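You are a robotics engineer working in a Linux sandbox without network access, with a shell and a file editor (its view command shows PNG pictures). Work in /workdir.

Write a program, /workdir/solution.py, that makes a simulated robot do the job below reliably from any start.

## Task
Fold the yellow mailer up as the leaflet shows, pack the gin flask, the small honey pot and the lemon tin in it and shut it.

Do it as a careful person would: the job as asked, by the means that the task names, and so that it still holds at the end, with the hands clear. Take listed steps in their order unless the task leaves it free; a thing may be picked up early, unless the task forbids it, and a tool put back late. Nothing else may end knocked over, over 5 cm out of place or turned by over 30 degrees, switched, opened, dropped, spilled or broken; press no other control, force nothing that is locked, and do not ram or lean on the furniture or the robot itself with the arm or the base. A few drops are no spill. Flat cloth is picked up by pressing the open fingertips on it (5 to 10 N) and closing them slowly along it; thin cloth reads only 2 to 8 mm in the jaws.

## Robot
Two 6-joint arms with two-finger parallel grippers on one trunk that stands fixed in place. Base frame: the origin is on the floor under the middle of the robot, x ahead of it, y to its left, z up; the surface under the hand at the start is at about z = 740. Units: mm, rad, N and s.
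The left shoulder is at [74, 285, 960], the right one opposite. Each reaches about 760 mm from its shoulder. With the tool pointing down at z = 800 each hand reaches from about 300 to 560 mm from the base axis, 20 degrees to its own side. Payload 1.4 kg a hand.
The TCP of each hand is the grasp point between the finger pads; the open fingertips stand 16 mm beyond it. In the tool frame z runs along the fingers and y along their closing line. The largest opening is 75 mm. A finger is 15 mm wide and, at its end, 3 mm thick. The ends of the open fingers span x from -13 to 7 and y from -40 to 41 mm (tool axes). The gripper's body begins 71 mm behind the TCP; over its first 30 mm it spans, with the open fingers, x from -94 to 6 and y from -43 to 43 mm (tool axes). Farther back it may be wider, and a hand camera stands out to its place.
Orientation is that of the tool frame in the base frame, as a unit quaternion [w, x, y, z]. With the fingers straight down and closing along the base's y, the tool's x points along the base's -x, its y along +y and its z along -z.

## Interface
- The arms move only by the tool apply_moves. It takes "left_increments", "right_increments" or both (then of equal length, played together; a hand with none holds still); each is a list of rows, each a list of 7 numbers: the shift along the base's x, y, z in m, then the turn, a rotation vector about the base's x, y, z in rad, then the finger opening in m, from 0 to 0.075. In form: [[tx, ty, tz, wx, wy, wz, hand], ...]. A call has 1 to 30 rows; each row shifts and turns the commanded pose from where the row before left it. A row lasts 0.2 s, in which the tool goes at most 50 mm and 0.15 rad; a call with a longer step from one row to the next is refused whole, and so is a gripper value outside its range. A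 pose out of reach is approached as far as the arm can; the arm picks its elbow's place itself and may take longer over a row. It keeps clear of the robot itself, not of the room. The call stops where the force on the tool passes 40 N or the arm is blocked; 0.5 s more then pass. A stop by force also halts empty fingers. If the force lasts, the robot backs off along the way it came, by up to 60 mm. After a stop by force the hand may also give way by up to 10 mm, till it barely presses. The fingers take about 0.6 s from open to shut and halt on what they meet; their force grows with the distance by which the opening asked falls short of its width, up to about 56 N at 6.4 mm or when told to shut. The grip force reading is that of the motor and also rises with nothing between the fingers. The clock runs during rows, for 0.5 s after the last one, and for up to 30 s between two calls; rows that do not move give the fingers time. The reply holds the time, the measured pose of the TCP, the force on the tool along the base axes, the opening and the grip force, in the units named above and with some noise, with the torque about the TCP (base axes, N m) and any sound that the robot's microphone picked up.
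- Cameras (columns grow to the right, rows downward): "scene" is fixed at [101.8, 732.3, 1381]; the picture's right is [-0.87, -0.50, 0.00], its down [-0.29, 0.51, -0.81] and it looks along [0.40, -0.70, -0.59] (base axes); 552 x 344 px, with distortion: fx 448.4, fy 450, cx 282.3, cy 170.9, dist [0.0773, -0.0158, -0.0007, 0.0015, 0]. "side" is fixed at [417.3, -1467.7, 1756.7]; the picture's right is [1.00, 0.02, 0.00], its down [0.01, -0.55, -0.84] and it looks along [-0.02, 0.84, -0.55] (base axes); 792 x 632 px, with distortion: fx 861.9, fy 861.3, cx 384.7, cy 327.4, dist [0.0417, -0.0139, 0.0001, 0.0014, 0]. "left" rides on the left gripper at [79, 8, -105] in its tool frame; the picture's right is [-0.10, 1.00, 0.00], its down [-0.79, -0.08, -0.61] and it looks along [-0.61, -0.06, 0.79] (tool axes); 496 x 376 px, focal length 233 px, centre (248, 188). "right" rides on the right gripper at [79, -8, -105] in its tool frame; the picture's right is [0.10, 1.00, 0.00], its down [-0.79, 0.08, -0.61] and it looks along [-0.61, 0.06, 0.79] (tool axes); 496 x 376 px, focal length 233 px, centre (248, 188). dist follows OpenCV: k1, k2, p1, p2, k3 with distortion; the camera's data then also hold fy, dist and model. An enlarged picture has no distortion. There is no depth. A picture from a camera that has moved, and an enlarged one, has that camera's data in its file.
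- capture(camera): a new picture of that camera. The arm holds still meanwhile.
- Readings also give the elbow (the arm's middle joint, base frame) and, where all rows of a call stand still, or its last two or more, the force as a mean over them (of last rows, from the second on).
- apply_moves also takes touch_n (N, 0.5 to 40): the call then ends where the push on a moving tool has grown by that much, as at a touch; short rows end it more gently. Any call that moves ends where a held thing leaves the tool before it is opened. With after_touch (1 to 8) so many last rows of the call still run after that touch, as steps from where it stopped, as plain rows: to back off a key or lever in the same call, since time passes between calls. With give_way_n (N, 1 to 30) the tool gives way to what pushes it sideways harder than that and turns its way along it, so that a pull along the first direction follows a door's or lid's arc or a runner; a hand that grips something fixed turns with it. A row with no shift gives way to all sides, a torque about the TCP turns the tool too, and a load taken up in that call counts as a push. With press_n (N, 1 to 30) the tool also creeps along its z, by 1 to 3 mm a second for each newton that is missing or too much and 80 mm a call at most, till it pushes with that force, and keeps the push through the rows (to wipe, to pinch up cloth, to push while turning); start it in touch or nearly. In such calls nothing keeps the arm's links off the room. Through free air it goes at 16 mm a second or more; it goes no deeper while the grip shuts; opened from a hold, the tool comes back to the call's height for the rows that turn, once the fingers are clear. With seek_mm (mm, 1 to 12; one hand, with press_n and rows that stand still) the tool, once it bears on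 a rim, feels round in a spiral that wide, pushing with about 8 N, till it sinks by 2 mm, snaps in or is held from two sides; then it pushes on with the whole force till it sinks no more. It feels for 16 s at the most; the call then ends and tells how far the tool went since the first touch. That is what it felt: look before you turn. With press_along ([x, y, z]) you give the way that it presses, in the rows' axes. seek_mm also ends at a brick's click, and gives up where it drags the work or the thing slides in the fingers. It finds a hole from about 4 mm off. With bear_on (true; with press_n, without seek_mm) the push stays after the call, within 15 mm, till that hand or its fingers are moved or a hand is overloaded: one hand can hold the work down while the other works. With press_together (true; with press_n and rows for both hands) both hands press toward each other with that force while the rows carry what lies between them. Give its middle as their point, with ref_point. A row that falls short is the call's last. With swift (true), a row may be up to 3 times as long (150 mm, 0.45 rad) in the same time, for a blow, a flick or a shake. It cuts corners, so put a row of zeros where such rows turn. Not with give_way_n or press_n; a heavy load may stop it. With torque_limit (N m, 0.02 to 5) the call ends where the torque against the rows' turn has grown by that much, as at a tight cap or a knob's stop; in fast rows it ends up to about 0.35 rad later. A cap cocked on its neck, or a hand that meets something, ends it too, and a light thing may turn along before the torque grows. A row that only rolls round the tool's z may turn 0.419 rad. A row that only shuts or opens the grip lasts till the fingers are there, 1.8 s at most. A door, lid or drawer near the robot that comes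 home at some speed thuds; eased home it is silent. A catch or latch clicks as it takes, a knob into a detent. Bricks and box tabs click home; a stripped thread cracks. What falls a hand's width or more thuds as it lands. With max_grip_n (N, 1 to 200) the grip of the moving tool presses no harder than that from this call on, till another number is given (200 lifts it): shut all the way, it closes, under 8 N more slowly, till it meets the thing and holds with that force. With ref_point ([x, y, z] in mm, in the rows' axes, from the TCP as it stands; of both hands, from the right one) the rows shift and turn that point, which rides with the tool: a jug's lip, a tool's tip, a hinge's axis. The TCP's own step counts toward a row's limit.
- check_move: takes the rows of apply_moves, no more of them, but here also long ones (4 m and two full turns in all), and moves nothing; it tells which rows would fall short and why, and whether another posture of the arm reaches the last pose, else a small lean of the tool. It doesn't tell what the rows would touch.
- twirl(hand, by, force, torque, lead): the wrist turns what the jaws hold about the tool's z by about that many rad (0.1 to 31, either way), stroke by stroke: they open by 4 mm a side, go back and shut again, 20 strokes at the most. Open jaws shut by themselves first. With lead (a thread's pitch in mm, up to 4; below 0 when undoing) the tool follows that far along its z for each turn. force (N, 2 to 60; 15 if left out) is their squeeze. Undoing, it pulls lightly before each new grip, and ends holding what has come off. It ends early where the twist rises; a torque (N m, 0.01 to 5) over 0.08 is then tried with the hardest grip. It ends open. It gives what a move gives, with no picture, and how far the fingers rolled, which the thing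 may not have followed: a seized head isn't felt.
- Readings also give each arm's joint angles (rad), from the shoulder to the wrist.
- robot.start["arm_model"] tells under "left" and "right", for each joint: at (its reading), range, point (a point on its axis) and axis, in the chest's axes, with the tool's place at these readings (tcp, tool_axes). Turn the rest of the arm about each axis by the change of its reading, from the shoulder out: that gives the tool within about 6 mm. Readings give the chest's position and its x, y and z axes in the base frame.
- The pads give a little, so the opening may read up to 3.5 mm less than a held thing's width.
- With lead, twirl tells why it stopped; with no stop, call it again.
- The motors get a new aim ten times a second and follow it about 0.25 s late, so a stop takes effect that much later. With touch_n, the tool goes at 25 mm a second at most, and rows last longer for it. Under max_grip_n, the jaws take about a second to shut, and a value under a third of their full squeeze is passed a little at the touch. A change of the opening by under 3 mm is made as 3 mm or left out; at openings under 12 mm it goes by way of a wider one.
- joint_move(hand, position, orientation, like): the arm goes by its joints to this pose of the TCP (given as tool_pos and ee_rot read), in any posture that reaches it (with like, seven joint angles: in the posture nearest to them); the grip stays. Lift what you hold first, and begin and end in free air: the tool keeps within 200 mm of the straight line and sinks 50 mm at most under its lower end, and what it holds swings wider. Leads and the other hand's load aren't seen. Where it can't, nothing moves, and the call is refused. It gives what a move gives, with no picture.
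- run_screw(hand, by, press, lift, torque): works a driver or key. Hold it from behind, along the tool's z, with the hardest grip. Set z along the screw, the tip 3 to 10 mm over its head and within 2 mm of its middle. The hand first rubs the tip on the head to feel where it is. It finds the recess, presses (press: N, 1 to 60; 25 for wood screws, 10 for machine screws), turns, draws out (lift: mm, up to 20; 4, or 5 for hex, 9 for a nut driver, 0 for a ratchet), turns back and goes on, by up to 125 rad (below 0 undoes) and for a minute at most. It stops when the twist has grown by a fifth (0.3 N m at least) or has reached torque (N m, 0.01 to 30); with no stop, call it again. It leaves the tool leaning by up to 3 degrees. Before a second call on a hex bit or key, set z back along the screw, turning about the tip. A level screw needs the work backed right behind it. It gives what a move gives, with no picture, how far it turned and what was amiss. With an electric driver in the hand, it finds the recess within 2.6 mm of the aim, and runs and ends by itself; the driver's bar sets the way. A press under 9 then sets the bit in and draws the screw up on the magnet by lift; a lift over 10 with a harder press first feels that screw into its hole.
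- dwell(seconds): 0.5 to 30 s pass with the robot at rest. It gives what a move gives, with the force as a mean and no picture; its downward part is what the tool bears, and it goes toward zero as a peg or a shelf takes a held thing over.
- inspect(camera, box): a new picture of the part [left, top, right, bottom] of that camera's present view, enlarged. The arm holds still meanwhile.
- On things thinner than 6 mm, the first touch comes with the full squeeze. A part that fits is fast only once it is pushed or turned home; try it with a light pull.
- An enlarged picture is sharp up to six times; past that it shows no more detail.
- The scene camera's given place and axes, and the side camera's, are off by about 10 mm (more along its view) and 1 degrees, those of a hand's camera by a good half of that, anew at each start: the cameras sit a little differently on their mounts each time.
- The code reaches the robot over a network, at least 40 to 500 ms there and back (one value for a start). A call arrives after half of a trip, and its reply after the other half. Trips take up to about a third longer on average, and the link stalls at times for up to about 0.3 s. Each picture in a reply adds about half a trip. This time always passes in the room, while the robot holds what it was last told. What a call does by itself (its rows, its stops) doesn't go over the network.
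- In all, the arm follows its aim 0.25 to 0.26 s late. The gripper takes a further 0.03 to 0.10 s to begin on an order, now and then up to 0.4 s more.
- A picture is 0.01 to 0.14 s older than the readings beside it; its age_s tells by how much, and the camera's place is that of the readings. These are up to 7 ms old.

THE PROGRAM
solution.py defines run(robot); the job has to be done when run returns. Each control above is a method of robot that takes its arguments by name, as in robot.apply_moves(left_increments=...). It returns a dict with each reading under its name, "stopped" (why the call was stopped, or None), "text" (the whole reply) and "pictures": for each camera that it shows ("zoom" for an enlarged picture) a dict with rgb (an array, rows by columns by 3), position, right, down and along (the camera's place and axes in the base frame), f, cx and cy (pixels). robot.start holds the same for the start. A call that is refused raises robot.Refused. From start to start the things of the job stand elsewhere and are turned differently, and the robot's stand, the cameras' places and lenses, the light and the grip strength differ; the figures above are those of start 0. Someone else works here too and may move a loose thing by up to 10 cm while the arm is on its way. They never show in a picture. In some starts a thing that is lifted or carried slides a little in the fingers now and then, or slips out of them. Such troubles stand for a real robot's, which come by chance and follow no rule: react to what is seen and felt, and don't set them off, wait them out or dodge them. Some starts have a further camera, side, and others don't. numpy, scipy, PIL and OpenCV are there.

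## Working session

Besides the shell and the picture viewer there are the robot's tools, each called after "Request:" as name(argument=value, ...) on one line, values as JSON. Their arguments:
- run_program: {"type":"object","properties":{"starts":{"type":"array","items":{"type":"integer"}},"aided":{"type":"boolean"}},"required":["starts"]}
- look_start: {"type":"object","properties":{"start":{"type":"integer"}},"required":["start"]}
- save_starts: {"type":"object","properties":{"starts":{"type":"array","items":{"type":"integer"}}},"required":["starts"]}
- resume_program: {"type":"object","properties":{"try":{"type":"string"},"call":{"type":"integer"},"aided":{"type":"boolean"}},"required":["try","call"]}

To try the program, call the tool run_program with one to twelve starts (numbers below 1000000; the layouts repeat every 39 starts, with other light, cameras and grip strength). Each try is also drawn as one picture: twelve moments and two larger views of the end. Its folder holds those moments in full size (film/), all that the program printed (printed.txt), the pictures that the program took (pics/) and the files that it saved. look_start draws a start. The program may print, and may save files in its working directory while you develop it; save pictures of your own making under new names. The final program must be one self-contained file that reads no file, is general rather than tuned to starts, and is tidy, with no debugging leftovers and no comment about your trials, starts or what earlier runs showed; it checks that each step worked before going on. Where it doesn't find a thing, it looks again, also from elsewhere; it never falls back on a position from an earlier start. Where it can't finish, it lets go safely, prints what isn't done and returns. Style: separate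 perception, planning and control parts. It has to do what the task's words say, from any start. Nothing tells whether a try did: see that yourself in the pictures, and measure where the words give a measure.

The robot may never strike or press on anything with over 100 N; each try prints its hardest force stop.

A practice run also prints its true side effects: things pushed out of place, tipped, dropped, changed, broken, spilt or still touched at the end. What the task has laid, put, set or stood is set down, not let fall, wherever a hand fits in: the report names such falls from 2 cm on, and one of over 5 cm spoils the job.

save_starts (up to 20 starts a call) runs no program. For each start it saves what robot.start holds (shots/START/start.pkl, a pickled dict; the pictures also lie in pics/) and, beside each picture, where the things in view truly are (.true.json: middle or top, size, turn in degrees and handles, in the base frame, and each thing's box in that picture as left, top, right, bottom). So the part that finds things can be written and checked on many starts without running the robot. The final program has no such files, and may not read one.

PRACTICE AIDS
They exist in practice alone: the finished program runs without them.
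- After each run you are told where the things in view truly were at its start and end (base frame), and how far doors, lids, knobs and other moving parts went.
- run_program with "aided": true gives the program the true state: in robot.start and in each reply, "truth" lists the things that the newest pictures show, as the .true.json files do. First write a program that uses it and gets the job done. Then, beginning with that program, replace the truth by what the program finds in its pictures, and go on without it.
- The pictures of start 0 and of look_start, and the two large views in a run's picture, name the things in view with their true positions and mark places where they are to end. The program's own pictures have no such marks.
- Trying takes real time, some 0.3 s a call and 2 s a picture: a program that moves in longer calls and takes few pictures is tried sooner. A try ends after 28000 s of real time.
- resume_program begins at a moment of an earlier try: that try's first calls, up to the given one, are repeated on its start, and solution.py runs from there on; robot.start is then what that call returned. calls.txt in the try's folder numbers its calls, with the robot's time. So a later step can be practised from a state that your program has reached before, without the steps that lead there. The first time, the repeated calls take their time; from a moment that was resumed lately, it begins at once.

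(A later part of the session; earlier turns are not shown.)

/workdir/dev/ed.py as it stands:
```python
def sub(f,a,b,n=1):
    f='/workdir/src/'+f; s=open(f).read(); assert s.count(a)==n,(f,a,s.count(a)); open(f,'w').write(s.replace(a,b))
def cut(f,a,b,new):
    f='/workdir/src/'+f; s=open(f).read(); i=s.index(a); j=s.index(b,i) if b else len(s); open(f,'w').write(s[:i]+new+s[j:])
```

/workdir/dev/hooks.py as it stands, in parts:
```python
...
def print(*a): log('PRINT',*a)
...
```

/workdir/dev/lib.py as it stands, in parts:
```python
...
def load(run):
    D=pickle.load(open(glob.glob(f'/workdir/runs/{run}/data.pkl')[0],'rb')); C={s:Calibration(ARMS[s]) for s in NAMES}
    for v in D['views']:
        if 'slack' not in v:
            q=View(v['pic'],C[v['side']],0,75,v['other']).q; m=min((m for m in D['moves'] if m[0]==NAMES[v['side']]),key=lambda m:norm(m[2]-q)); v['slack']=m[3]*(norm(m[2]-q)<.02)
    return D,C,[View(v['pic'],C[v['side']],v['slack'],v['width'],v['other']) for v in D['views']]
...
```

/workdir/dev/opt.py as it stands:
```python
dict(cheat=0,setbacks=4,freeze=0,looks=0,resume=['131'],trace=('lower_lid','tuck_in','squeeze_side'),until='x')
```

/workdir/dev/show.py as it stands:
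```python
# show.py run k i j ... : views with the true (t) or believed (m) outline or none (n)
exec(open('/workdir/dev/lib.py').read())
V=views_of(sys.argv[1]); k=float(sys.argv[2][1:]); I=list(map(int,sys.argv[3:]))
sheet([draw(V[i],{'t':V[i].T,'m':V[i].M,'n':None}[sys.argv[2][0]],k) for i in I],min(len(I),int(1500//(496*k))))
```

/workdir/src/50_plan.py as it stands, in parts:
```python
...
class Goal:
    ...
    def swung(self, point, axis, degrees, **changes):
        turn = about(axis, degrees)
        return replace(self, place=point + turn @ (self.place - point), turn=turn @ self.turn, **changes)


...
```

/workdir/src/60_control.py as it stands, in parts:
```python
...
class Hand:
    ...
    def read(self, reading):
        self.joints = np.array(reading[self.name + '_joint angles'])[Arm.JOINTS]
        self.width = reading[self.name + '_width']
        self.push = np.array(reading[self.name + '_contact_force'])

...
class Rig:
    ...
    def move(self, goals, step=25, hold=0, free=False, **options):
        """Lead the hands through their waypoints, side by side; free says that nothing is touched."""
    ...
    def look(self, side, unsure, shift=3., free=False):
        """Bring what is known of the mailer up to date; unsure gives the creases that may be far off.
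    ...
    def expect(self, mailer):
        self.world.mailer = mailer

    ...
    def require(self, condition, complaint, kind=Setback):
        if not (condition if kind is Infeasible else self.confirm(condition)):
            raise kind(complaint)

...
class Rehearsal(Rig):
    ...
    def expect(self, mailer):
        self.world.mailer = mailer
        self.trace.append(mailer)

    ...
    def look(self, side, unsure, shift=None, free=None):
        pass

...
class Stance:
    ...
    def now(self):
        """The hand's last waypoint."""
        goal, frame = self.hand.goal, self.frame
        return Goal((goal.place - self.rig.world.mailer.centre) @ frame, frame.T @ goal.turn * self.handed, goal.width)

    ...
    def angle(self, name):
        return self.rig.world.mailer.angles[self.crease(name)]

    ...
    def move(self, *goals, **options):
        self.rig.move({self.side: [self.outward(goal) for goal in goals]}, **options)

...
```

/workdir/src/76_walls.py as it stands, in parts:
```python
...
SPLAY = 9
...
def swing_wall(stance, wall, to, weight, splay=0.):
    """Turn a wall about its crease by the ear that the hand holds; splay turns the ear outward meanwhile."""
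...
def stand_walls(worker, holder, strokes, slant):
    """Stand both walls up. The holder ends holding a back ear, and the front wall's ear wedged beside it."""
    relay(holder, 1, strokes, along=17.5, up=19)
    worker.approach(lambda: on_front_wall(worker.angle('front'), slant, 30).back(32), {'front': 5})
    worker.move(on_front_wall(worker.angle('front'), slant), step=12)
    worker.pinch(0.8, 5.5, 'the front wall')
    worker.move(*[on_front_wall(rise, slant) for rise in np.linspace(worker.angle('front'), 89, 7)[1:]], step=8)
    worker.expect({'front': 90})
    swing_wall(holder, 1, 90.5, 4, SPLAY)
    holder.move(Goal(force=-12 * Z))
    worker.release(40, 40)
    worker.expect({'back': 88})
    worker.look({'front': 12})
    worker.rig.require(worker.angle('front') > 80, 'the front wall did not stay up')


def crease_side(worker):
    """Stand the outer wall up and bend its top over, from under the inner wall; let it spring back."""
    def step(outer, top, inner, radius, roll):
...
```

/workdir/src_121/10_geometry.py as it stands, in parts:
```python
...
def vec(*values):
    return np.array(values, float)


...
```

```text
truly, parts that move: yellow mailer right back ear turns from 90 (shut) to 0 (open) degrees: 0 at the start, 0 to 172 on the way, 89.5 at the end; yellow mailer right outer wall turns from 90 (shut) to 0 (open) degrees: -0 at the start, -0 to 90.5 on the way, 89.6 at the end; yellow mailer right wall top turns from 90 (shut) to 0 (open) degrees: 0 at the start, 0 to 99.3 on the way, 82.4 at the end; yellow mailer right inner wall turns from 90 (shut) to 0 (open) degrees: 0 at the start, 0 to 105 on the way, 96.9 at the end; yellow mailer tuck flap turns from 90 (shut) to 0 (open) degrees: -0 at the start, -0 to 126.1 on the way, 88.2 at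 the end; yellow mailer right lid wing turns from 90 (shut) to 0 (open) degrees: 0 at the start, 0 to 172 on the way, 90.2 at the end; yellow mailer right front ear turns from 90 (shut) to 0 (open) degrees: -0 at the start, -0 to 172 on the way, 89.5 at the end; yellow mailer back wall turns from 90 (shut) to 0 (open) degrees: -0 at the start, -0.2 to 91.3 on the way, 91.2 at the end

start 72: the program ran to its end; ended at 1570 s after 665 calls; force stops 0; side effects: none; picture: runs/131_start72/film.png
truly, at the start (base frame, mm): yellow mailer middle [462.0, -87.0, 741.0], turned 148.0 degrees; gin flask middle [257.0, 235.0, 751.0], turned 114.0 degrees; yellow mailer inside top [460.0, -90.0, 743.0], turned 148.0 degrees; small honey pot middle [286.0, -316.0, 756.0], turned 137.0 degrees; lemon tin middle [291.0, -419.0, 749.0], turned 38.0 degrees; yellow mailer right inner wall middle [304.0, 13.0, 741.0], turned to 0.0 degrees (shut 90.0, open 0.0); yellow mailer tuck flap middle [333.0, -291.0, 741.0], turned to -0.0 degrees (shut 90.0, open 0.0); yellow mailer lid middle [375.0, -226.0, 741.0], turned to -0.0 degrees (shut 90.0, open 0.0); yellow mailer right wall top middle [331.0, -4.0, 741.0], turned to 0.0 degrees (shut 90.0, open 0.0); yellow mailer right lid wing middle [287.0, -171.0, 741.0], turned to 0.0 degrees (shut 90.0, open 0.0); yellow mailer right outer wall middle [359.0, -21.0, 741.0], turned to -0.0 degrees (shut 90.0, open 0.0); yellow mailer back wall middle [418.0, -157.0, 741.0], turned to -0.0 degrees (shut 90.0, open 0.0); yellow mailer right back ear middle [323.0, -95.0, 741.0], turned to 0.0 degrees (shut 90.0, open 0.0); yellow mailer right front ear middle [410.0, 43.0, 741.0], turned to -0.0 degrees (shut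 90.0, open 0.0); yellow mailer left lid wing middle [462.0, -281.0, 741.0], turned to 0.0 degrees (shut 90.0, open 0.0); yellow mailer left back ear middle [515.0, -216.0, 741.0], turned to 0.0 degrees (shut 90.0, open 0.0)
truly, at the end (base frame, mm): yellow mailer middle [408.0, 14.0, 741.0], turned -88.0 degrees; gin flask middle [427.0, -9.0, 754.0], turned 1.0 degrees; small honey pot middle [380.0, -24.0, 759.0], turned 96.0 degrees; lemon tin middle [382.0, 61.0, 752.0], turned 22.0 degrees; yellow mailer left wall top middle [404.0, 104.0, 800.0], turned to 80.6 degrees (shut 90.0, open 0.0); yellow mailer right wall top middle [412.0, -76.0, 800.0], turned to 81.2 degrees (shut 90.0, open 0.0); yellow mailer right front ear middle [381.0, -77.0, 769.0], turned to 89.5 degrees (shut 90.0, open 0.0); yellow mailer left front ear middle [373.0, 103.0, 769.0], turned to 89.5 degrees (shut 90.0, open 0.0); yellow mailer left lid wing middle [405.0, 95.0, 776.0], turned to 93.4 degrees (shut 90.0, open 0.0); yellow mailer right lid wing middle [412.0, -68.0, 776.0], turned to 90.2 degrees (shut 90.0, open 0.0); yellow mailer left outer wall middle [404.0, 108.0, 771.0], turned to 89.6 degrees (shut 90.0, open 0.0); yellow mailer right outer wall middle [412.0, -79.0, 771.0], turned to 89.6 degrees (shut 90.0, open 0.0); yellow mailer left inner wall middle [404.0, 100.0, 772.0], turned to 98.6 degrees (shut 90.0, open 0.0); yellow mailer right inner wall middle [411.0, -72.0, 772.0], turned to 98.1 degrees (shut 90.0, open 0.0); yellow mailer left back ear middle [434.0, 105.0, 769.0], turned to 89.5 degrees (shut 90.0, open 0.0); yellow mailer right back ear middle [441.0, -75.0, 769.0], turned to 89.5 degrees (shut 90.0, open 0.0)
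truly, parts that move: yellow mailer right inner wall turns from 90 (shut) to 0 (open) degrees: 0 at the start, -0.6 to 104.9 on the way, 98.1 at the end; yellow mailer tuck flap turns from 90 (shut) to 0 (open) degrees: -0 at the start, -0 to 124.6 on the way, 88.2 at the end; yellow mailer lid turns from 90 (shut) to 0 (open) degrees: -0 at the start, -1.7 to 91.3 on the way, 91.3 at the end; yellow mailer right wall top turns from 90 (shut) to 0 (open) degrees: 0 at the start, 0 to 98.8 on the way, 81.2 at the end; yellow mailer right lid wing turns from 90 (shut) to 0 (open) degrees: 0 at the start, 0 to 172 on the way, 90.2 at the end; yellow mailer right outer wall turns from 90 (shut) to 0 (open) degrees: -0 at the start, -0 to 90.5 on the way, 89.6 at the end; yellow mailer back wall turns from 90 (shut) to 0 (open) degrees: -0 at the start, -0 to 91.3 on the way, 91.2 at the end; yellow mailer right back ear turns from 90 (shut) to 0 (open) degrees: 0 at the start, 0 to 172 on the way, 89.5 at the end
```

```bash
cd /workdir; for s in 39 60 61 63 64 66 67 68 69 70 71 72; do echo "$s $(grep STOCK runs/131_start$s/log.txt | tail -1 | sed 's/.*|//' | cut -c1-120) $(grep -c Setback runs/131_start$s/log.txt)"; done; for s in 39 61 64 67 63 66 70 71 72 60 68 69; do grep -B1 -A1 "PRINT Setb" runs/131_start$s/log.txt | grep -v "^--" | cut -c1-210 | sed "s/^/$s /" | head -9; done
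```

```text
39  lid=83 tuck=95 wR=126 wL=94 flask[21. 21. 12.]y177 pot[ 32. -27.  18.] tin[-46. -26.  10.] 0
60  lid=91 tuck=88 wR=90 wL=94 flask[21. 23. 12.]y179 pot[ 33. -27.  18.] tin[-48. -19.  10.] 0
61  feR=97  4
63  lid=91 tuck=88 wR=89 wL=93 flask[15. 22. 12.]y179 pot[ 38. -25.  18.] tin[-46. -21.  10.] 0
64  feR=96 beR=90 tR=18 iR=5 feL=96 tL=12  4
66  lid=91 tuck=88 wR=91 wL=94 flask[12. 22. 12.]y-180 pot[ 37. -26.  18.] tin[-47. -22.  10.] 0
67  front=49 back=47 feR=96 beR=95 oR=52 tR=6 iR=73 feL=89 beL=85 tL=15 iL=4  4
68  lid=91 tuck=88 wR=89 wL=93 flask[-12.  24.  12.]y1 pot[-34. -25.  18.] tin[ 48. -15.  10.] 0
69  lid=91 tuck=88 wR=90 wL=92 flask[-12.  21.  12.]y-1 pot[-36. -26.  18.] tin[ 48. -24.  10.] 0
70  lid=91 tuck=88 wR=91 wL=92 flask[-13.  22.  12.]y-1 pot[-35. -25.  18.] tin[ 48. -14.  10.] 1
71  lid=91 tuck=88 wR=90 wL=92 flask[-11.  23.  12.]y0 pot[-39. -26.  18.] tin[ 54. -12.  10.] 1
72  lid=91 tuck=88 wR=90 wL=93 flask[24. 18. 12.]y179 pot[ 37. -29.  18.] tin[-48. -24.  10.] 0
61 68 DO park s=1 n=pot g=[15. 40.] t=[ 380. -375.] y=15.0 0.3s
61 PRINT Setback while trying to crease the ears and flaps: the right hand cannot reach.
61    at ['park:1973', 'pick:1952', 'move:1498'] feR=97
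61 102 DO park s=1 n=pot g=[15. 50.] t=[ 480. -375.] y=15.0 0.2s
61 PRINT Setback while trying to crease the ears and flaps: the pot is not where it was.
61    at ['park:1973', 'pick:1945', 'spot:1659', 'require:1650'] feR=97
61 123 DO park s=1 n=pot g=[15. 50.] t=[ 480. -375.] y=15.0 0.2s
61 PRINT Setback while trying to crease the ears and flaps: the pot is not where it was.
61    at ['park:1973', 'pick:1945', 'spot:1659', 'require:1650'] feR=97
64 120 STOP in row 1 (left hand): the force on the tool passed its limit at 40  [] scoop:2006<crease_ear:2025
64 PRINT Setback while trying to crease the ears and flaps: stopped in row 1 (left hand): the force on the tool passed its limit at 40 N.
64    at ['crease_ear:2025', 'scoop:2006', 'move:1782', 'move:1501'] feR=96 beR=90 feL=96
64 130 DO crease_ear s=-1 e=-1 f=1 w=1 p=15 0.1s
64 PRINT Setback while trying to crease the ears and flaps: a move would meet a fixture with its left hand.
64    at ['crease_ear:2025', 'scoop:2009', 'move:1782', 'move:1500'] feR=96 beR=90 feL=96
64 181 DO crease_ear s=-1 e=-1 f=1 w=1 p=15 0.1s
64 PRINT Setback while trying to crease the ears and flaps: a move would meet a fixture with its left hand.
64    at ['crease_ear:2025', 'scoop:2009', 'move:1782', 'move:1500'] feR=96 beR=90 tR=18 iR=5 feL=96 tL=12
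67   . 302 squeeze_ r 90,5,24 lag -0,-5,-4 w25.8  tR=60 iR=109
67 PRINT Setback while trying to lock the first side: the tabs did not click.
67    at ['lock_first_side:2217', 'roll_side:2182', 'require:1650'] front=87 back=92 feR=90 beR=90 oR=89 tR=60 iR=109 feL=88 beL=81 tL=15 iL=4
67 314 DO lock_first_side s=1 s=[(45, 43), (52, 90)] s=25 0.2s
67 PRINT Setback while trying to lock the first side: the inner wall did not roll over.
67    at ['lock_first_side:2217', 'roll_side:2181', 'require:1650'] front=87 back=91 feR=154 beR=158 oR=70 tR=-5 iR=122 feL=105 beL=91 oL=8 tL=15 iL=4
67 351 DO lock_first_side s=1 s=[(45, 43), (52, 90)] s=42 0.2s
67 PRINT Setback while trying to lock the first side: the front wall did not stay up.
67    at ['lock_first_side:2214', 'stand_walls:2139', 'require:1650'] front=77 back=89 feR=95 beR=95 oR=47 tR=8 iR=71 feL=84 beL=74 tL=15 iL=4
70 463 DO pack_round s=1 n=pot g=[15. 21.] 0.1s
70 PRINT Setback while trying to pack the pot: the fingers missed the pot.
70    at ['pack_round:2309', 'pick:1954', 'require:1650'] front=89 back=89 feR=90 beR=90 oR=90 tR=82 iR=98 feL=90 beL=90 oL=90 tL=79 iL=100
71 232 STOP in row 1 (right hand): the force on the tool passed its limit at 40 [] pinch_ear:2051<relay:2107<stand_walls:2128<lock_first_side:2214
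71 PRINT Setback while trying to lock the first side: stopped in row 1 (right hand): the force on the tool passed its limit at 40 N.
71    at ['lock_first_side:2214', 'stand_walls:2128', 'relay:2107', 'pinch_ear:2051'] front=46 feR=89 beR=97 tR=15 feL=90 beL=89 tL=18
```

```bash
cd /workdir && sed -n '/DO lock_first_side/,/PRINT/p' runs/131_start67/log.txt | head -42 | cut -c1-130 | grep -v STOP
```

```text
210 DO lock_first_side s=1 s=[(45, 43), (52, 90)] s=25 0.3s
  . 263 squeeze_ r 87,4,26 lag -4,-4,-7 w25.3 box -2,1,-2 front=87 back=92 feR=90 beR=90 oR=90 tR=71 iR=92 feL=90 beL=82 tL=15 iL=
  . 264 squeeze_ r 92,4,25 lag -2,-4,-5 w13.6  tR=69 iR=109
  . 265 squeeze_ r 91,5,26 lag -1,-5,-6 w8.7  tR=64 iR=116
  . 266 squeeze_ r 91,5,26 lag -1,-5,-6 w9.2 
  . 267 squeeze_ r 90,4,25 lag -1,-4,-5 w9.2 
  . 268 squeeze_ r 91,3,24 lag -1,-2,-3 w9.2 
  . 269 squeeze_ r 91,2,23 lag -2,-1,-3 w9.2 
  . 270 squeeze_ r 92,1,17 lag -3,-1,3 w9.9 
  . 271 squeeze_ r 90,4,20 lag -1,-4,0 w8.5 
  . 272 squeeze_ r 90,4,21 lag 0,-4,-0 w25.5  tR=61 iR=107
  . 273 squeeze_ r 85,3,23 lag -1,-3,-3 w25.8  tR=58 iR=103
  . 274 squeeze_ r 92,3,21 lag -2,-3,-1 w13.1  tR=63 iR=115
  . 275 squeeze_ r 90,4,24 lag -1,-4,-3 w8.5 box -2,3,-1 tR=60 iR=120
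  . 276 squeeze_ r 91,3,23 lag -1,-3,-3 w9.0 
  . 277 squeeze_ r 91,3,21 lag -1,-3,-1 w9.2 
  . 278 squeeze_ r 91,1,20 lag -2,-0,-0 w9.2 
  . 279 squeeze_ r 92,-1,19 lag -2,1,1 w9.2 
  . 280 squeeze_ r 94,-4,16 lag -4,4,4 w9.2 
  . 281 squeeze_ r 90,3,22 lag -0,-3,-2 w8.5 
  . 282 squeeze_ r 88,4,23 lag 1,-4,-3 w25.5  iR=107
  . 283 squeeze_ r 85,4,24 lag -1,-4,-4 w25.5  tR=58 iR=104
  . 284 squeeze_ r 92,4,22 lag -2,-4,-2 w13.1  tR=62 iR=116
  . 285 squeeze_ r 90,5,24 lag -0,-5,-3 w8.5  tR=59 iR=121
  . 286 squeeze_ r 90,5,23 lag -0,-5,-3 w9.0 
  . 287 squeeze_ r 91,3,22 lag -1,-3,-1 w9.2 
  . 288 squeeze_ r 91,1,20 lag -1,-1,0 w9.2 
  . 289 squeeze_ r 93,-2,18 lag -3,2,2 w9.2  tR=60 iR=119
  . 290 squeeze_ r 95,-4,14 lag -5,4,7 w9.2  tR=64 iR=116
  . 291 squeeze_ r 91,4,22 lag -1,-4,-2 w8.5 
  . 292 squeeze_ r 90,4,22 lag -1,-4,-2 w25.8  tR=60 iR=108
  . 293 squeeze_ r 86,5,25 lag -2,-4,-5 w25.8  tR=57 iR=104
  . 294 squeeze_ r 92,5,23 lag -2,-5,-3 w13.1  tR=62 iR=116
  . 295 squeeze_ r 90,5,25 lag -1,-5,-5 w8.7  tR=59 iR=121
  . 296 squeeze_ r 90,5,25 lag -1,-5,-5 w9.2 
  . 297 squeeze_ r 91,4,23 lag -1,-4,-3 w9.2  feL=88
  . 298 squeeze_ r 91,3,23 lag -1,-3,-2 w9.2 
  . 299 squeeze_ r 92,1,22 lag -3,-1,-1 w9.2  tR=60 iR=119
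  . 300 squeeze_ r 94,-0,20 lag -5,1,0 w9.2  tR=63 iR=117
  . 301 squeeze_ r 90,5,24 lag -0,-5,-4 w8.5 
  . 302 squeeze_ r 90,5,24 lag -0,-5,-4 w25.8  tR=60 iR=109
PRINT Setback while trying to lock the first side: the tabs did not click.
```

```bash
cd /workdir && echo "dict(cheat=0,setbacks=1,freeze=1,looks=1,resume=['131'],trace=('crease_side','roll_side'),stop='squeeze_side')" > dev/opt.py; for s in 39 60 63 66 68 69 70 71 72; do echo -n "$s: "; grep "squeeze_" runs/131_start$s/log.txt | grep -v STOP | grep -o " [ti][RL]=[0-9]*" | tr -d '\n' | cut -c1-150; echo; done; grep -c squeeze_ runs/131_start*/log.txt | sed 's/.*start//;s/.log.txt//' | tr '\n' ' '
```

```text
39:  tR=8 iR=15 tL=98 iL=60 tL=74 iL=95 iL=106 tL=80 iL=101 tR=98 iR=61 tR=72 iR=99 tR=74 iR=106 tR=79 iR=101

60:  tR=8 iR=15 tL=99 iL=60 tL=78 iL=88 tL=76 iL=104 tL=80 iL=101 tR=98 iR=60 tR=75 iR=94 tR=72 iR=108 tR=76 iR=105 tR=78 iR=102 tR=80 iR=100

63:  tR=19 iR=4 tL=98 iL=61 tL=74 iL=95 tL=68 iL=112 tL=81 iL=100 tR=98 iR=61 tR=70 iR=107 tR=67 iR=113 tR=69 iR=111 tR=80 iR=100 tR=79

66:  tR=18 iR=5 tL=98 iL=60 tL=70 iL=107 tL=67 iL=113 tL=75 iL=105 tL=78 iL=102 tL=77 iL=104 tL=73 iL=107 tL=75 iL=105 tL=78 iL=102 tL=75 iL=106 tL=80 iL=

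68:  tR=93 iR=67 tL=17 tR=69 iR=107 tR=67 iR=113 tR=69 iR=111 tR=81 iR=100 tL=98 iL=61 tL=72 iL=100 tL=75 iL=105 tL=78 iL=102 tL=80 iL=101

69:  tR=99 iR=60 tL=15 iL=3 tR=76 iR=93 tR=74 iR=106 tR=76 iR=104 tR=80 iR=101 tL=98 iL=60 tL=81 iL=98

70:  tR=98 iR=61 tL=16 tR=71 iR=101 tR=73 iR=108 tR=78 iR=103 tR=80 iR=100 tL=93 iL=67 tL=70 iL=105 tL=68 iL=112 tL=72 iL=108 tL=80 iL=101

71:  tR=95 iR=65 tL=18 iL=2 tR=72 iR=99 tR=75 iR=105 tR=77 iR=103 tR=80 iR=101 tL=99 iL=59 tL=72 iL=99 iL=107 tL=74 tL=80 iL=100

72:  tR=17 tL=95 iL=65 tL=70 iL=107 tL=66 iL=113 tL=70 iL=110 tL=80 iL=101 tR=96 iR=64 tR=73 iR=98 tR=75 iR=105 tR=80 iR=101

39:17 60:21 61:0 63:21 64:0 66:44 67:40 68:21 69:20 70:23 71:20 72:20 
```

Request:
resume_program(try="131_start67", call=210, aided=true)

```text
start 67: the program ran to its end; ended at 620 s after 56 calls; force stops 0; side effects: kit box left back ear is still touched; kit box right side is still touched; kit box right inner is still touched; kit box left front ear is still touched; picture: runs/132_start67/film.png
truly, at the start (base frame, mm): yellow mailer middle [474.0, 3.0, 741.0], turned -81.0 degrees; gin flask middle [329.0, 405.0, 751.0], turned 36.0 degrees; yellow mailer inside top [478.0, 4.0, 743.0], turned -81.0 degrees; small honey pot middle [297.0, -264.0, 756.0], turned 32.0 degrees; lemon tin middle [279.0, -26.0, 749.0], turned 77.0 degrees; yellow mailer right front ear middle [412.0, -122.0, 741.0], turned to -0.0 degrees (shut 90.0, open 0.0); yellow mailer front wall middle [393.0, -10.0, 741.0], turned to 0.0 degrees (shut 90.0, open 0.0); yellow mailer left front ear middle [375.0, 102.0, 741.0], turned to -0.0 degrees (shut 90.0, open 0.0); yellow mailer right outer wall middle [494.0, -118.0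, 741.0], turned to -0.0 degrees (shut 90.0, open 0.0); yellow mailer left inner wall middle [444.0, 187.0, 741.0], turned to 0.0 degrees (shut 90.0, open 0.0); yellow mailer right wall top middle [500.0, -150.0, 741.0], turned to 0.0 degrees (shut 90.0, open 0.0); yellow mailer left wall top middle [449.0, 156.0, 741.0], turned to 0.0 degrees (shut 90.0, open 0.0); yellow mailer left outer wall middle [454.0, 124.0, 741.0], turned to -0.0 degrees (shut 90.0, open 0.0); yellow mailer right inner wall middle [505.0, -181.0, 741.0], turned to 0.0 degrees (shut 90.0, open 0.0); yellow mailer right back ear middle [573.0, -96.0, 741.0], turned to 0.0 degrees (shut 90.0, open 0.0); yellow mailer back wall middle [556.0, 17.0, 741.0], turned to -0.0 degrees (shut 90.0, open 0.0)
truly, at the end (base frame, mm): yellow mailer middle [409.0, -8.0, 741.0], turned -91.0 degrees; gin flask middle [329.0, 405.0, 751.0], turned 36.0 degrees; yellow mailer inside top [413.0, -8.0, 743.0], turned -91.0 degrees; small honey pot middle [297.0, -264.0, 756.0], turned 32.0 degrees; lemon tin middle [368.0, -384.0, 749.0], turned 77.0 degrees; yellow mailer left back ear middle [441.0, 85.0, 769.0], turned to 81.5 degrees (shut 90.0, open 0.0); yellow mailer right inner wall middle [408.0, -84.0, 772.0], turned to 60.9 degrees (shut 90.0, open 0.0); yellow mailer right outer wall middle [408.0, -101.0, 771.0], turned to 90.4 degrees (shut 90.0, open 0.0); yellow mailer right wall top middle [408.0, -98.0, 799.0], turned to 97.6 degrees (shut 90.0, open 0.0); yellow mailer right front ear middle [377.0, -97.0, 770.0], turned to 90.5 degrees (shut 90.0, open 0.0); yellow mailer right back ear middle [438.0, -98.0, 769.0], turned to 90.7 degrees (shut 90.0, open 0.0); yellow mailer left outer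 wall middle [411.0, 114.0, 742.0], turned to 0.3 degrees (shut 90.0, open 0.0); yellow mailer left front ear middle [380.0, 82.0, 770.0], turned to 90.0 degrees (shut 90.0, open 0.0); yellow mailer left wall top middle [412.0, 147.0, 743.0], turned to 15.0 degrees (shut 90.0, open 0.0); yellow mailer left lid wing middle [464.0, 94.0, 853.0], turned to 0.2 degrees (shut 90.0, open 0.0); yellow mailer front wall middle [354.0, -7.0, 770.0], turned to 88.2 degrees (shut 90.0, open 0.0)
truly, parts that move: yellow mailer right front ear turns from 90 (shut) to 0 (open) degrees: -0 at the start, -0 to 172 on the way, 90.5 at the end; yellow mailer front wall turns from 90 (shut) to 0 (open) degrees: 0 at the start, -0.2 to 92.5 on the way, 88.2 at the end; yellow mailer left front ear turns from 90 (shut) to 0 (open) degrees: -0 at the start, -0 to 172 on the way, 90 at the end; yellow mailer right outer wall turns from 90 (shut) to 0 (open) degrees: -0 at the start, -0.1 to 90.4 on the way, 90.4 at the end; yellow mailer left inner wall turns from 90 (shut) to 0 (open) degrees: 0 at the start, -0.1 to 18.2 on the way, 3.9 at the end; yellow mailer right wall top turns from 90 (shut) to 0 (open) degrees: 0 at the start, 0 to 98.9 on the way, 97.6 at the end; yellow mailer left wall top turns from 90 (shut) to 0 (open) degrees: 0 at the start, -0.1 to 40.3 on the way, 15 at the end; yellow mailer left outer wall turns from 90 (shut) to 0 (open) degrees: -0 at the start, -0 to 3.9 on the way, 0.3 at the end
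```

```bash
cd /workdir && cut -c1-150 runs/132_start67/log.txt | tail -22; cat > /tmp/t.py <<'EOF'
exec(open('/workdir/dev/lib.py').read())
for run in ('131_start67','132_start67'):
    D=pickle.load(open(f'/workdir/runs/{run}/data.pkl','rb'))
    for i,d in enumerate(D['views']):
        if d['who'].startswith(('roll_s','crease_si')) and d['n']<270: print(run,i,d['n'],d['who'][:12],[(round(d['M'][3][k]),round(d['T'][3][k])) for k in('outerR','topR','innerR')],vec(*d['M'][:3])-d['T'][:3])
    for c in D['cmd']:
        if 243<c[0]<264 and c[1]==1 and run[2]=='1': print('  ',c[0],c[-1][:9],c[2],c[7].round(1),c[8].round(0))
EOF
python3 /tmp/t.py
```

```text
  221 v2 look pinch_ear l q0.98/94 d[-0.7  1.6 -1.3] tip[ 0.5 -0.3 -0.1] err[ 1.5 -0.1 -0.4] 
  230 v3 look stand_wall r q0.92/108 d[ 0.  -1.5  0.7] tip[ 0.1  0.4 -0.7] err[ 1.5 -1.6  0.4] tL=20/15
  241 v4 look stand_wall r q0.81/95 d[ 1.7 -1.2  0.2] tip[0. 0. 0.] err[ 3.2 -1.8  0.4] tL=20/15
  244 v5 look crease_sid r q0.85/124 d[-0.7  1.6  1.1] tip[ 0.5 -2.6 -0.2] err[ 2.4 -0.3  1.5] tL=20/15
  . 247 crease_s r 185,-2,26 lag -0,2,1 w44.4 box -2,0,-2 front=88 back=91 feR=89 beR=91 tR=16 iR=4 feL=90 beL=81 tL=15 iL=4
  . 248 crease_s r 168,-3,56 lag -1,3,4 w44.4  oR=8 tR=28 iR=10
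  . 249 crease_s r 146,-3,82 lag -1,3,2 w44.6  oR=26 tR=32 iR=11
  . 250 crease_s r 119,-2,97 lag -1,2,1 w44.4  oR=41 tR=39 iR=14
  . 251 crease_s r 80,-0,105 lag -1,1,0 w44.4  oR=72 tR=32 iR=11
  . 252 crease_s r 45,-1,93 lag -5,1,3 w44.6  oR=90 tR=44 iR=14
  . 253 crease_s r 38,-1,75 lag -7,1,3 w44.4  tR=71
  . 254 crease_s r 28,-0,58 lag 0,1,1 w44.4  tR=94
  . 255 crease_s r 131,1,93 lag -0,-1,2 w44.4  oR=49 tR=47 iR=6
  . 256 crease_s r 153,-25,128 lag -0,-1,-2 w44.4 
  258 v6 look roll_side r q0.86/101 d[-0.1 -0.5  0.6] tip[0.5 1.1 0.2] err[ 2.4 -0.7  2.2] tR=55/47 tL=20/15
  . 260 roll_sid r 78,-2,50 lag 3,2,1 w58.4  oR=90 tR=76 iR=9
  . 261 roll_sid r 80,-1,47 lag -1,1,2 w44.6  tR=85 iR=11
  . 262 roll_sid r 83,-3,41 lag -2,3,4 w39.6  tR=98 iR=14
  . 263 roll_sid r 78,-2,36 lag -1,2,2 w40.0  iR=25
  . 264 roll_sid r 77,-1,31 lag -1,1,-0 w37.3  iR=38
  . 265 roll_sid r 82,-1,25 lag -2,1,-1 w29.2  iR=56
END calls 266 cpu 2 clock 620.0
131_start67 61 242 crease_side: [(0, 0), (20, 16), (0, 4)] [-2.  -2.7  0.3]
131_start67 62 255 roll_side:21 [(46, 48), (45, 34), (3, 17)] [-0.3 -1.7  1.2]
   244 crease_si False [0. 0. 0.] [ 1.  1. -0.]
   245 crease_si False [-0.   0.2  0.2] [2. 1. 2.]
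   246 crease_si False [-0.   0.6  0.2] [1. 4. 4.]
   247 crease_si False [-0.   1.3 -0.1] [ 1. -0. -0.]
   248 crease_si False [-0.   1.1 -0.6] [-0. -1.  1.]
   249 crease_si False [-0.   0.5 -0.7] [-1.  7.  1.]
   250 crease_si False [-0.   0.4 -2. ] [-1.  7.  1.]
   251 crease_si False [ 0.  -0.5 -2.1] [-1.  3. -2.]
   252 crease_si False [0. 0. 0.] [3. 2. 2.]
   253 crease_si False [0. 0. 0.] [-3. -0. -1.]
   254 roll_side True [0. 0. 0.] [-0.  2.  1.]
   256 roll_side True [0. 0. 0.] [1. 0. 0.]
   257 roll_side False [-0.  1. -1.] [ 0. -1. -2.]
   258 roll_side False [-0.  1. -3.] [-1.  1. -1.]
   259 roll_side False [-0.  1. -5.] [-1.  2. -0.]
   260 roll_side False [-0.  1. -3.] [-2.  2. -2.]
   261 roll_side False [-0.  1. -2.] [-2.  1. -4.]
   262 roll_side False [-0.  1. -2.] [-3.  3. -4.]
   263 squeeze_s False [0. 0. 0.] [-4.  4. -7.]
132_start67 5 244 crease_side: [(0, 0), (20, 16), (0, 4)] [-1.8 -3.2  0.4]
132_start67 6 258 roll_side:21 [(46, 49), (45, 47), (3, 6)] [-0.2 -2.4  1.6]
```

```bash
cd /workdir && cat > /tmp/t.py <<'EOF'
exec(open('/workdir/dev/lib.py').read())
for run in sorted(glob.glob('/workdir/runs/13[12]_*')+glob.glob('/workdir/runs/129_*')):
    D=pickle.load(open(run+'/data.pkl','rb')); o=[]
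    for i,d in enumerate(D['views']):
        if d['who'].startswith('roll_s'):
            e='R' if d['side']==1 else 'L'; T=d['T'][3]; o.append(f"{e} b{T['back']:.1f} f{T['front']:.1f} fe{T['front ear'+e]:.0f} be{T['back ear'+e]:.0f} o{T['outer'+e]:.0f} t{T['top'+e]:.0f} i{T['inner'+e]:.0f}")
    print(run[-11:],' | '.join(o[:2]))
EOF
python3 /tmp/t.py
```

```text
129_start44 R b88.7 f89.0 fe90 be90 o46 t41 i18 | L b88.3 f89.0 fe92 be90 o47 t49 i4
129_start45 R b89.1 f88.1 fe90 be90 o47 t48 i6 | L b89.1 f88.7 fe91 be90 o45 t47 i4
129_start46 R b90.5 f88.2 fe90 be90 o48 t48 i6 | L b89.8 f86.6 fe90 be90 o48 t48 i3
129_start49 R b90.0 f88.9 fe90 be90 o48 t48 i5 | L b89.2 f87.1 fe89 be90 o46 t48 i4
129_start50 R b90.4 f87.4 fe90 be91 o46 t43 i13 | L b89.9 f87.3 fe90 be91 o47 t48 i3
129_start52 R b89.8 f88.2 fe90 be90 o48 t49 i2 | L b89.7 f88.2 fe92 be91 o48 t48 i6
129_start53 R b87.8 f89.1 fe90 be90 o49 t46 i5 | L b87.6 f89.4 fe95 be91 o48 t47 i6
129_start54 L b90.3 f88.0 fe90 be90 o48 t48 i5 | R b89.6 f87.7 fe94 be91 o48 t48 i5
129_start55 R b90.0 f88.7 fe90 be90 o48 t40 i14 | L b89.5 f89.0 fe94 be92 o48 t47 i6
129_start56 R b89.7 f88.6 fe90 be90 o47 t48 i5 | L b88.6 f88.5 fe93 be91 o47 t46 i7
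129_start57 L b91.4 f85.1 fe90 be90 o48 t35 i17 | L b91.2 f87.1 fe84 be88 o-0 t26 i49
129_start59 L b90.6 f88.5 fe90 be91 o47 t48 i5 | R b89.4 f87.9 fe92 be90 o47 t48 i4
131_start39 L b89.5 f88.5 fe90 be90 o47 t34 i19 | R b88.6 f88.4 fe96 be90 o49 t35 i18
131_start60 L b87.5 f89.3 fe90 be90 o47 t48 i1 | R b87.1 f89.4 fe95 be90 o48 t36 i19
131_start61 
131_start63 L b90.0 f88.4 fe90 be90 o47 t48 i5 | R b89.6 f88.8 fe92 be92 o46 t47 i7
131_start64 
131_start66 L b88.7 f88.2 fe90 be90 o47 t48 i4 | R b87.4 f86.6 fe90 be92 o46 t47 i7
131_start67 R b91.5 f87.2 fe90 be90 o48 t34 i17 | R b90.6 f87.2 fe84 be91 o45 t37 i69
131_start68 R b89.8 f88.6 fe90 be90 o48 t46 i8 | L b89.4 f89.0 fe92 be91 o48 t50 i1
131_start69 R b89.7 f88.6 fe90 be90 o47 t48 i5 | L b88.7 f88.3 fe92 be92 o48 t48 i6
131_start70 R b90.3 f88.8 fe90 be90 o48 t47 i6 | L b89.6 f88.1 fe91 be90 o48 t49 i2
131_start71 R b88.2 f88.6 fe90 be90 o49 t49 i5 | L b88.1 f88.5 fe92 be90 o48 t49 i4
131_start72 L b89.8 f88.4 fe90 be90 o46 t48 i5 | R b89.3 f86.6 fe90 be94 o49 t49 i1
132_start67 R b90.7 f88.1 fe90 be91 o49 t47 i6
```

```bash
cd /workdir && cat > /tmp/t.py <<'EOF'
exec(open('/workdir/dev/lib.py').read())
o=[]
for run in sorted(glob.glob('/workdir/runs/131_*')+glob.glob('/workdir/runs/129_*')):
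    D=pickle.load(open(run+'/data.pkl','rb')); V=D['views']
    for i,d in enumerate(V):
        if d['who'].startswith('crease_si'):
            o.append([V[i-1]['T'][3]['back'],V[i]['M'][3]['back'],V[i]['T'][3]['back'],V[i+1]['M'][3]['back'],V[i+1]['M'][3]['lid'],V[i+1]['T'][3]['back'],V[i+2]['M'][3]['back']]); break
o=np.array(o); print(o[np.argsort(o[:,2])].round(1))
EOF
python3 /tmp/t.py
```

```text
[[87.9 86.9 87.8 87.5  1.  87.5 86.4]
 [88.1 88.4 88.  89.2  0.1 87.8 88. ]
 [88.4 87.8 88.3 88.1 -0.2 88.2 87.3]
 [89.  89.  88.9 89.4  0.6 88.7 87.9]
 [89.  90.  88.9 89.9  0.2 88.7 89.6]
 [89.3 86.9 89.2 89.9  0.2 89.1 89.5]
 [89.7 89.6 89.7 90.  -0.2 89.5 89.1]
 [89.8 89.7 89.8 90.3  0.1 89.7 89.4]
 [90.  88.  89.9 90.2  0.6 89.7 89.7]
 [90.  89.8 89.9 89.7  0.2 89.8 88.9]
 [90.  90.2 89.9 89.7  0.1 89.8 88.8]
 [90.  89.6 90.  90.6  0.  89.8 89.5]
 [90.2 89.8 90.1 90.6  0.3 90.  89.7]
 [90.2 89.6 90.2 90.9 -0.  90.  89.6]
 [90.3 90.4 90.2 89.8  0.2 90.  88.9]
 [90.5 90.5 90.4 90.1 -0.1 90.3 89.2]
 [90.4 90.1 90.4 90.5  0.  90.3 89.4]
 [90.6 89.4 90.5 90.5  0.5 90.4 89.8]
 [90.7 89.2 90.7 91.   0.2 90.5 90.1]
 [90.9 90.4 90.8 89.9  0.4 90.6 88.8]
 [91.5 91.1 91.5 91.3  0.5 91.4 90. ]
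 [91.6 91.7 91.6 91.9 -0.  91.5 89.9]]
```

```bash
cd /workdir && cat > /tmp/e.py <<'EOF'
exec(open('/workdir/dev/ed.py').read())
sub('76_walls.py','''    swing_wall(holder, 1, 90.5, 4, SPLAY)
''','''    swing_wall(holder, 1, 89.5, 4, SPLAY)
''')
sub('76_walls.py','''    worker.expect({'back': 88})
    worker.look({'front': 12})
    worker.rig.require(worker.angle('front') > 80, 'the front wall did not stay up')
''','''    worker.look({'front': 12})
    worker.rig.require(worker.angle('front') > 80, 'the front wall did not stay up')
    if worker.angle('back') > 89.6:
        holder.move(holder.now.swung(54 * Y, X, 88.5 - worker.angle('back')))
        holder.expect({'back': 88.5})
''')
sub('76_walls.py','''and the front wall's ear wedged beside it."""''','''and the front wall's ear wedged beside it.

    The back wall stays a shade short of upright, or the side wall's top would land on it.
    """''')
EOF
python3 /tmp/e.py; sed -n '/DO twist_wings/,$p' runs/131_start39/log.txt | cut -c1-170 | grep -v STOP | head -40;  for s in 60 63 66 68 69 70 71 72; do echo -n "$s: "; grep "lower_li" runs/131_start$s/log.txt | awk '{printf "%s ", $7; for(i=9;i<=NF;i++) if($i ~ /^lid=|^tuck=|^w[RL]/) printf "%s ", $i; else if ($i=="box") printf "B%s ", $(i+1); printf "| "}' | sed 's/lid=/l/g;s/tuck=/t/g'; echo; done
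```

```text
486 DO twist_wings  0.1s
 506 v105 STOCK q0.98 [402.  -4. -91.] err[-1.9 -1.4  0.2]  | lid=-0 tuck=-0 wR=41 wL=41 flask[23. 24. 12.]y179 pot[ 35. -25.  18.] tin[-46. -20.  10.]
506 DO twist_tuck s=1 0.1s
 528 v109 STOCK q0.95 [405.  -2. -90.] err[-0.6 -3.3  0.2] tuck=111/44 wR=51/41 wL=53/41 | lid=1 tuck=44 wR=41 wL=41 flask[24. 23. 12.]y179 pot[ 34. -30.  18.] tin[-44. -
528 DO fold_wing s=1 0.1s
 550 v113 STOCK q0.95 [406.  -6. -90.] err[-0.8 -2.4 -0.2] wR=92/101 | lid=-1 tuck=33 wR=101 wL=41 flask[24. 23. 12.]y179 pot[ 33. -29.  18.] tin[-44. -21.  10.]
550 DO fold_wing s=-1 0.1s
 571 v117 STOCK q0.96 [407.  -5. -90.] err[ 0.3 -2.3 -0. ] wR=92/101 | lid=-1 tuck=31 wR=101 wL=94 flask[24. 22. 12.]y179 pot[ 33. -29.  18.] tin[-43. -21.  10.]
571 DO shut_lid s=1 s=35 t=14 0.2s
  583 v119 look pinch_wing l q0.45/182 d[-3.6 -5.  -0.5] tip[0. 0. 0.] err[-0.  -6.   1.5] 
  . 607 lower_li r -6,5,137 lag 2,17,-0 w36.5 box -0,0,-3 back=91 lid=26 tuck=99 tR=81 iR=98 wR=90 tL=81 iL=98 wL=94
  . 608 lower_li r -6,-3,132 lag 1,14,-3 w36.8  lid=33
  . 609 lower_li r -8,-9,120 lag 4,6,-1 w36.5 box -1,15,-5 lid=46 tuck=87
  . 610 lower_li r -9,-19,109 lag 5,4,-3 w36.5  lid=55
  . 611 lower_li r -10,-26,97 lag 6,4,-4 w36.5 box -1,23,-6 lid=60 tuck=79
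  . 612 lower_li r -10,-30,83 lag 6,3,-3 w36.5  lid=68
  . 613 lower_li r -10,-33,71 lag 6,3,-4 w36.5  lid=75
  . 614 tuck_in r -2,-42,67 lag -2,-2,3 w55.8  lid=80 tuck=57
  . 615 tuck_in r -2,-45,63 lag -2,-3,0 w59.8  lid=85 tuck=51
  . 616 tuck_in r -0,-45,60 lag -4,-3,-3 w59.5  front=91 tuck=40
  . 617 tuck_in r -3,-44,109 lag -1,-4,0 w59.8  lid=59 tuck=45
 621 v122 STOCK q0.99 [430.  -2. -94.] err[-0.9 -3.3 -0.1]  | lid=51 tuck=45 wR=90 wL=94 flask[24. 21. 12.]y179 pot[ 33. -29.  18.] tin[-44. -23.  10.]
621 DO slide_by_front s=1 e=1 p=46 p=[402.   0. -90.] 0.2s
 638 v127 STOCK q1.00 [399.   1. -89.] err[-0.6 -2.8  0.1] wR=92/98 | lid=50 tuck=47 wR=98 wL=94 flask[25. 22. 12.]y179 pot[ 33. -29.  18.] tin[-45. -24.  10.]
638 DO shut_lid s=-1 s=35 t=14 0.2s
  . 661 lower_li l 1,-31,77 lag 3,3,2 w36.2 box 9,27,-14 lid=74 tuck=69 wR=98
  . 662 lower_li l 4,-26,74 lag 0,-3,-8 w36.0  tuck=81
  . 663 tuck_in l 5,-34,77 lag -1,-10,-8 w55.8 box 10,29,-13 tuck=57
  . 664 tuck_in l 12,-28,76 lag -8,-20,-13 w60.0 
  . 665 tuck_in l 12,-27,74 lag -8,-21,-17 w60.0  wR=100
  . 666 tuck_in l 4,-43,108 lag 0,-5,1 w59.8  lid=62
 670 v131 STOCK q0.98 [ 425.   -6. -102.] err[-0.2 -3.6 -0.1] wR=92/101 | lid=51 tuck=57 wR=101 wL=94 flask[23. 21. 12.]y179 pot[ 34. -32.  18.] tin[-46. -25.  10.]
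670 DO slide_by_front s=1 e=1 p=46 p=[402.   0. -90.] 0.2s
 688 v136 STOCK q0.98 [393.  -3. -86.] err[-1.6 -3.4  0.1] wR=92/100 | lid=50 tuck=53 wR=100 wL=94 flask[23. 19. 12.]y179 pot[ 33. -28.  18.] tin[-46. -26.  10.]
688 DO shut_lid s=1 s=35 t=14 0.1s
  . 709 lower_li r -2,-29,79 lag -2,1,-0 w36.5 box -1,15,3 front=89 back=90 lid=70 tuck=101 tR=83 iR=96
  . 710 lower_li r -4,-29,70 lag 0,-1,-4 w37.5 box -3,17,3 lid=75
  . 711 tuck_in r -4,-35,74 lag -0,-8,-5 w56.0  wR=102
  . 712 tuck_in r -9,-31,75 lag 5,-17,-12 w60.2 
  . 713 tuck_in r -9,-31,73 lag 5,-17,-17 w60.0  tuck=100 wR=103
60: 0,8,0 B-3,1,-1 l15 t115 wR=90 wL=94 | -0,-2,-4 t121 | -0,-2,-5 l26 | 0,-3,-6 l36 t126 | 0,-1,-6 l47 | 0,2,-2 l62 | 0,2,-3 l72 t124 | 
63: 1,9,2 B-1,-1,-1 l15 t115 wR=89 wL=93 | 1,-2,-2 t122 | 1,-6,-6 l22 t126 | 1,-4,-9 l33 | 2,-1,-7 l46 | 2,4,-3 l62 t123 | 2,5,-4 l72 t122 | 
66: 0,6,1 B0,4,-1 l14 t116 wR=91 wL=95 | 0,-5,-3 t123 | 1,-6,-5 l24 t124 | 2,-4,-8 B-1,2,-1 l36 t128 | 2,-2,-8 l46 | 2,5,2 l67 t121 | 2,4,-2 l73 | 
68: 1,8,0 B-0,-3,-2 l14 t116 wR=89 wL=93 | 1,-3,-3 t123 | 2,-7,-7 l20 t127 | 3,-5,-10 l32 | 3,-2,-9 l44 | 2,5,1 l65 t122 | 1,5,-0 l73 | 
69: 2,8,1 B0,-2,-3 l13 t116 wR=90 wL=92 | 2,-3,-2 t124 | 2,-7,-6 l20 t128 | 3,-6,-10 l31 | 4,-2,-10 l43 | 3,5,1 l65 t120 | hand): | 3,4,-1 l73 | 3,4,-1 | 
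70: 0,7,1 B3,-4,-1 l13 t117 wR=91 wL=92 | 0,-3,-3 t123 | 1,-8,-6 l20 t127 | 2,-5,-9 l32 | 2,-1,-7 l45 | 2,4,1 l64 t123 | hand): | 3,2,-2 B2,-2,-1 l72 | 3,2,-2 | 
71: -1,8,-0 B-3,-2,-2 l14 t114 wR=91 wL=92 | -1,-3,-4 t122 | 0,-7,-7 l20 t126 | 1,-4,-9 l32 | 1,-2,-10 l43 | 2,5,-0 l63 t120 | 1,6,-0 l72 | 
72: 1,7,1 B-3,-1,-1 l14 t116 wR=90 wL=93 | 1,-2,-2 t122 | 1,-4,-5 l24 t125 | 2,-2,-6 l36 | 2,1,-5 l47 | hand): | 3,2,-1 l63 | 3,2,-1 | hand): | 3,2,-2 B-5,1,-1 l73 t122 | 3,2,-2 | 
```

```bash
cd /workdir && python3 dev/show.py 131_start39 m1.2 108 109 >/dev/null; cat > /tmp/t.py <<'EOF'
exec(open('/workdir/dev/lib.py').read())
for run in sorted(glob.glob('/workdir/runs/131_*')+glob.glob('/workdir/runs/129_*')):
    D=pickle.load(open(run+'/data.pkl','rb')); V=D['views']; o=[]
    for i,d in enumerate(V):
        if d['T'] and d['M'] and i>20 and d['M'][3]['tuck']>20 and d['M'][3]['lid']<25: o.append(f"{d['who'][:2]}{d['M'][3]['tuck']:.0f}/{d['T'][3]['tuck']:.0f}")
    print(run[-2:],*o[:16])
EOF
python3 /tmp/t.py
```

```text
44 ta44/44 ta44/44 pi43/44 fo43/44 ta45/38 ta45/38 pi38/38 fo38/38 ta38/33 ta38/33 pi32/33 pi32/33 gr33/33
45 ta44/44 ta44/44 pi42/44 fo42/44 ta43/38 ta43/38 pi36/38 fo36/38 ta42/38 ta42/38 pi37/38 pi37/38 gr41/38
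46
49 ta44/44 ta44/44 pi111/44 fo111/44 ta111/33 ta111/33 pi31/33 fo31/33 ta32/33 ta32/33 pi31/33 pi31/33 gr33/33
50 ta44/44 ta44/44 pi44/44 fo44/44 ta46/33 ta46/33 pi32/33 fo32/33 ta31/33 ta31/33 pi32/33 pi32/33 gr33/33
52 ta44/44 ta44/44 pi44/44 fo44/44 ta47/37 ta47/37 pi35/37 fo35/37 ta37/33 ta37/33 pi32/33 pi31/33 gr34/33 ta72/68 ta72/68 ta71/68
53 ta44/43 ta44/43 pi44/43 fo44/43 ta44/32 ta44/32 pi32/32 fo32/32 ta33/32 ta33/32 pi31/32 pi29/32 gr23/32
54 ta44/44 ta44/44 pi48/44 fo48/44 ta47/33 ta47/33 pi32/33 fo32/33 ta34/33 ta34/33 pi32/33 pi33/33 gr36/33 ta80/72 ta80/72 pi74/72
55 ta44/43 ta44/43 pi43/43 fo43/43 ta45/38 ta45/38 pi36/38 fo36/38 ta37/32 ta37/32 pi31/32 pi27/32 gr25/32
56 ta44/44 ta44/44 pi43/44 fo43/44 ta45/33 ta45/33 pi32/33 fo32/33 ta33/33 ta33/33 pi32/33 pi30/33 gr33/33
57
59 ta44/44 ta44/44 pi45/44 fo45/44 ta46/33 ta46/33 pi32/33 fo32/33 ta33/33 ta33/33 pi32/33 pi32/33 gr32/33
39 ta44/44 ta44/44 pi111/44 fo111/44 ta113/33 ta113/33 pi33/33 fo33/33 ta33/31 ta33/31 pi30/31 pi29/31 gr27/31
60 ta44/44 ta44/44 pi44/44 fo44/44 ta45/33 ta45/33 pi32/33 fo32/33 ta33/33 ta33/33 pi32/33 pi32/33 gr29/33
61
63 ta44/43 ta44/43 pi44/43 dr44/43 dr44/43 ta44/43 ta44/43 pi45/43 fo45/43 ta45/36 ta45/36 pi37/36 fo37/36 ta34/32 ta34/32 pi32/32
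64
66 ta44/44 ta44/44 pi43/44 fo43/44 ta45/33 ta45/33 pi31/33 fo31/33 ta32/33 ta32/33 pi32/33 pi33/33 gr30/33
67
68 ta44/43 ta44/43 pi44/43 fo44/43 ta45/34 ta45/34 pi32/34 fo32/34 ta34/33 ta34/33 pi31/33 pi32/33 gr34/33
69 ta44/43 ta44/43 pi44/43 fo44/43 ta46/33 ta46/33 pi31/33 fo31/33 ta32/32 ta32/32 pi31/32 pi29/32 gr27/33
70 ta44/44 ta44/44 pi43/44 fo43/44 ta46/33 ta46/33 pi32/33 fo32/33 ta31/33 ta31/33 pi31/33 pi31/33 gr26/33
71 ta44/44 ta44/44 pi43/44 fo43/44 ta45/36 ta45/36 pi34/36 fo34/36 ta34/33 ta34/33 pi31/33 pi29/33 gr27/33
72 ta44/44 ta44/44 pi44/44 fo44/44 ta45/33 ta45/33 pi32/33 fo32/33 ta34/33 ta34/33 pi32/33 pi33/33 gr32/33
```

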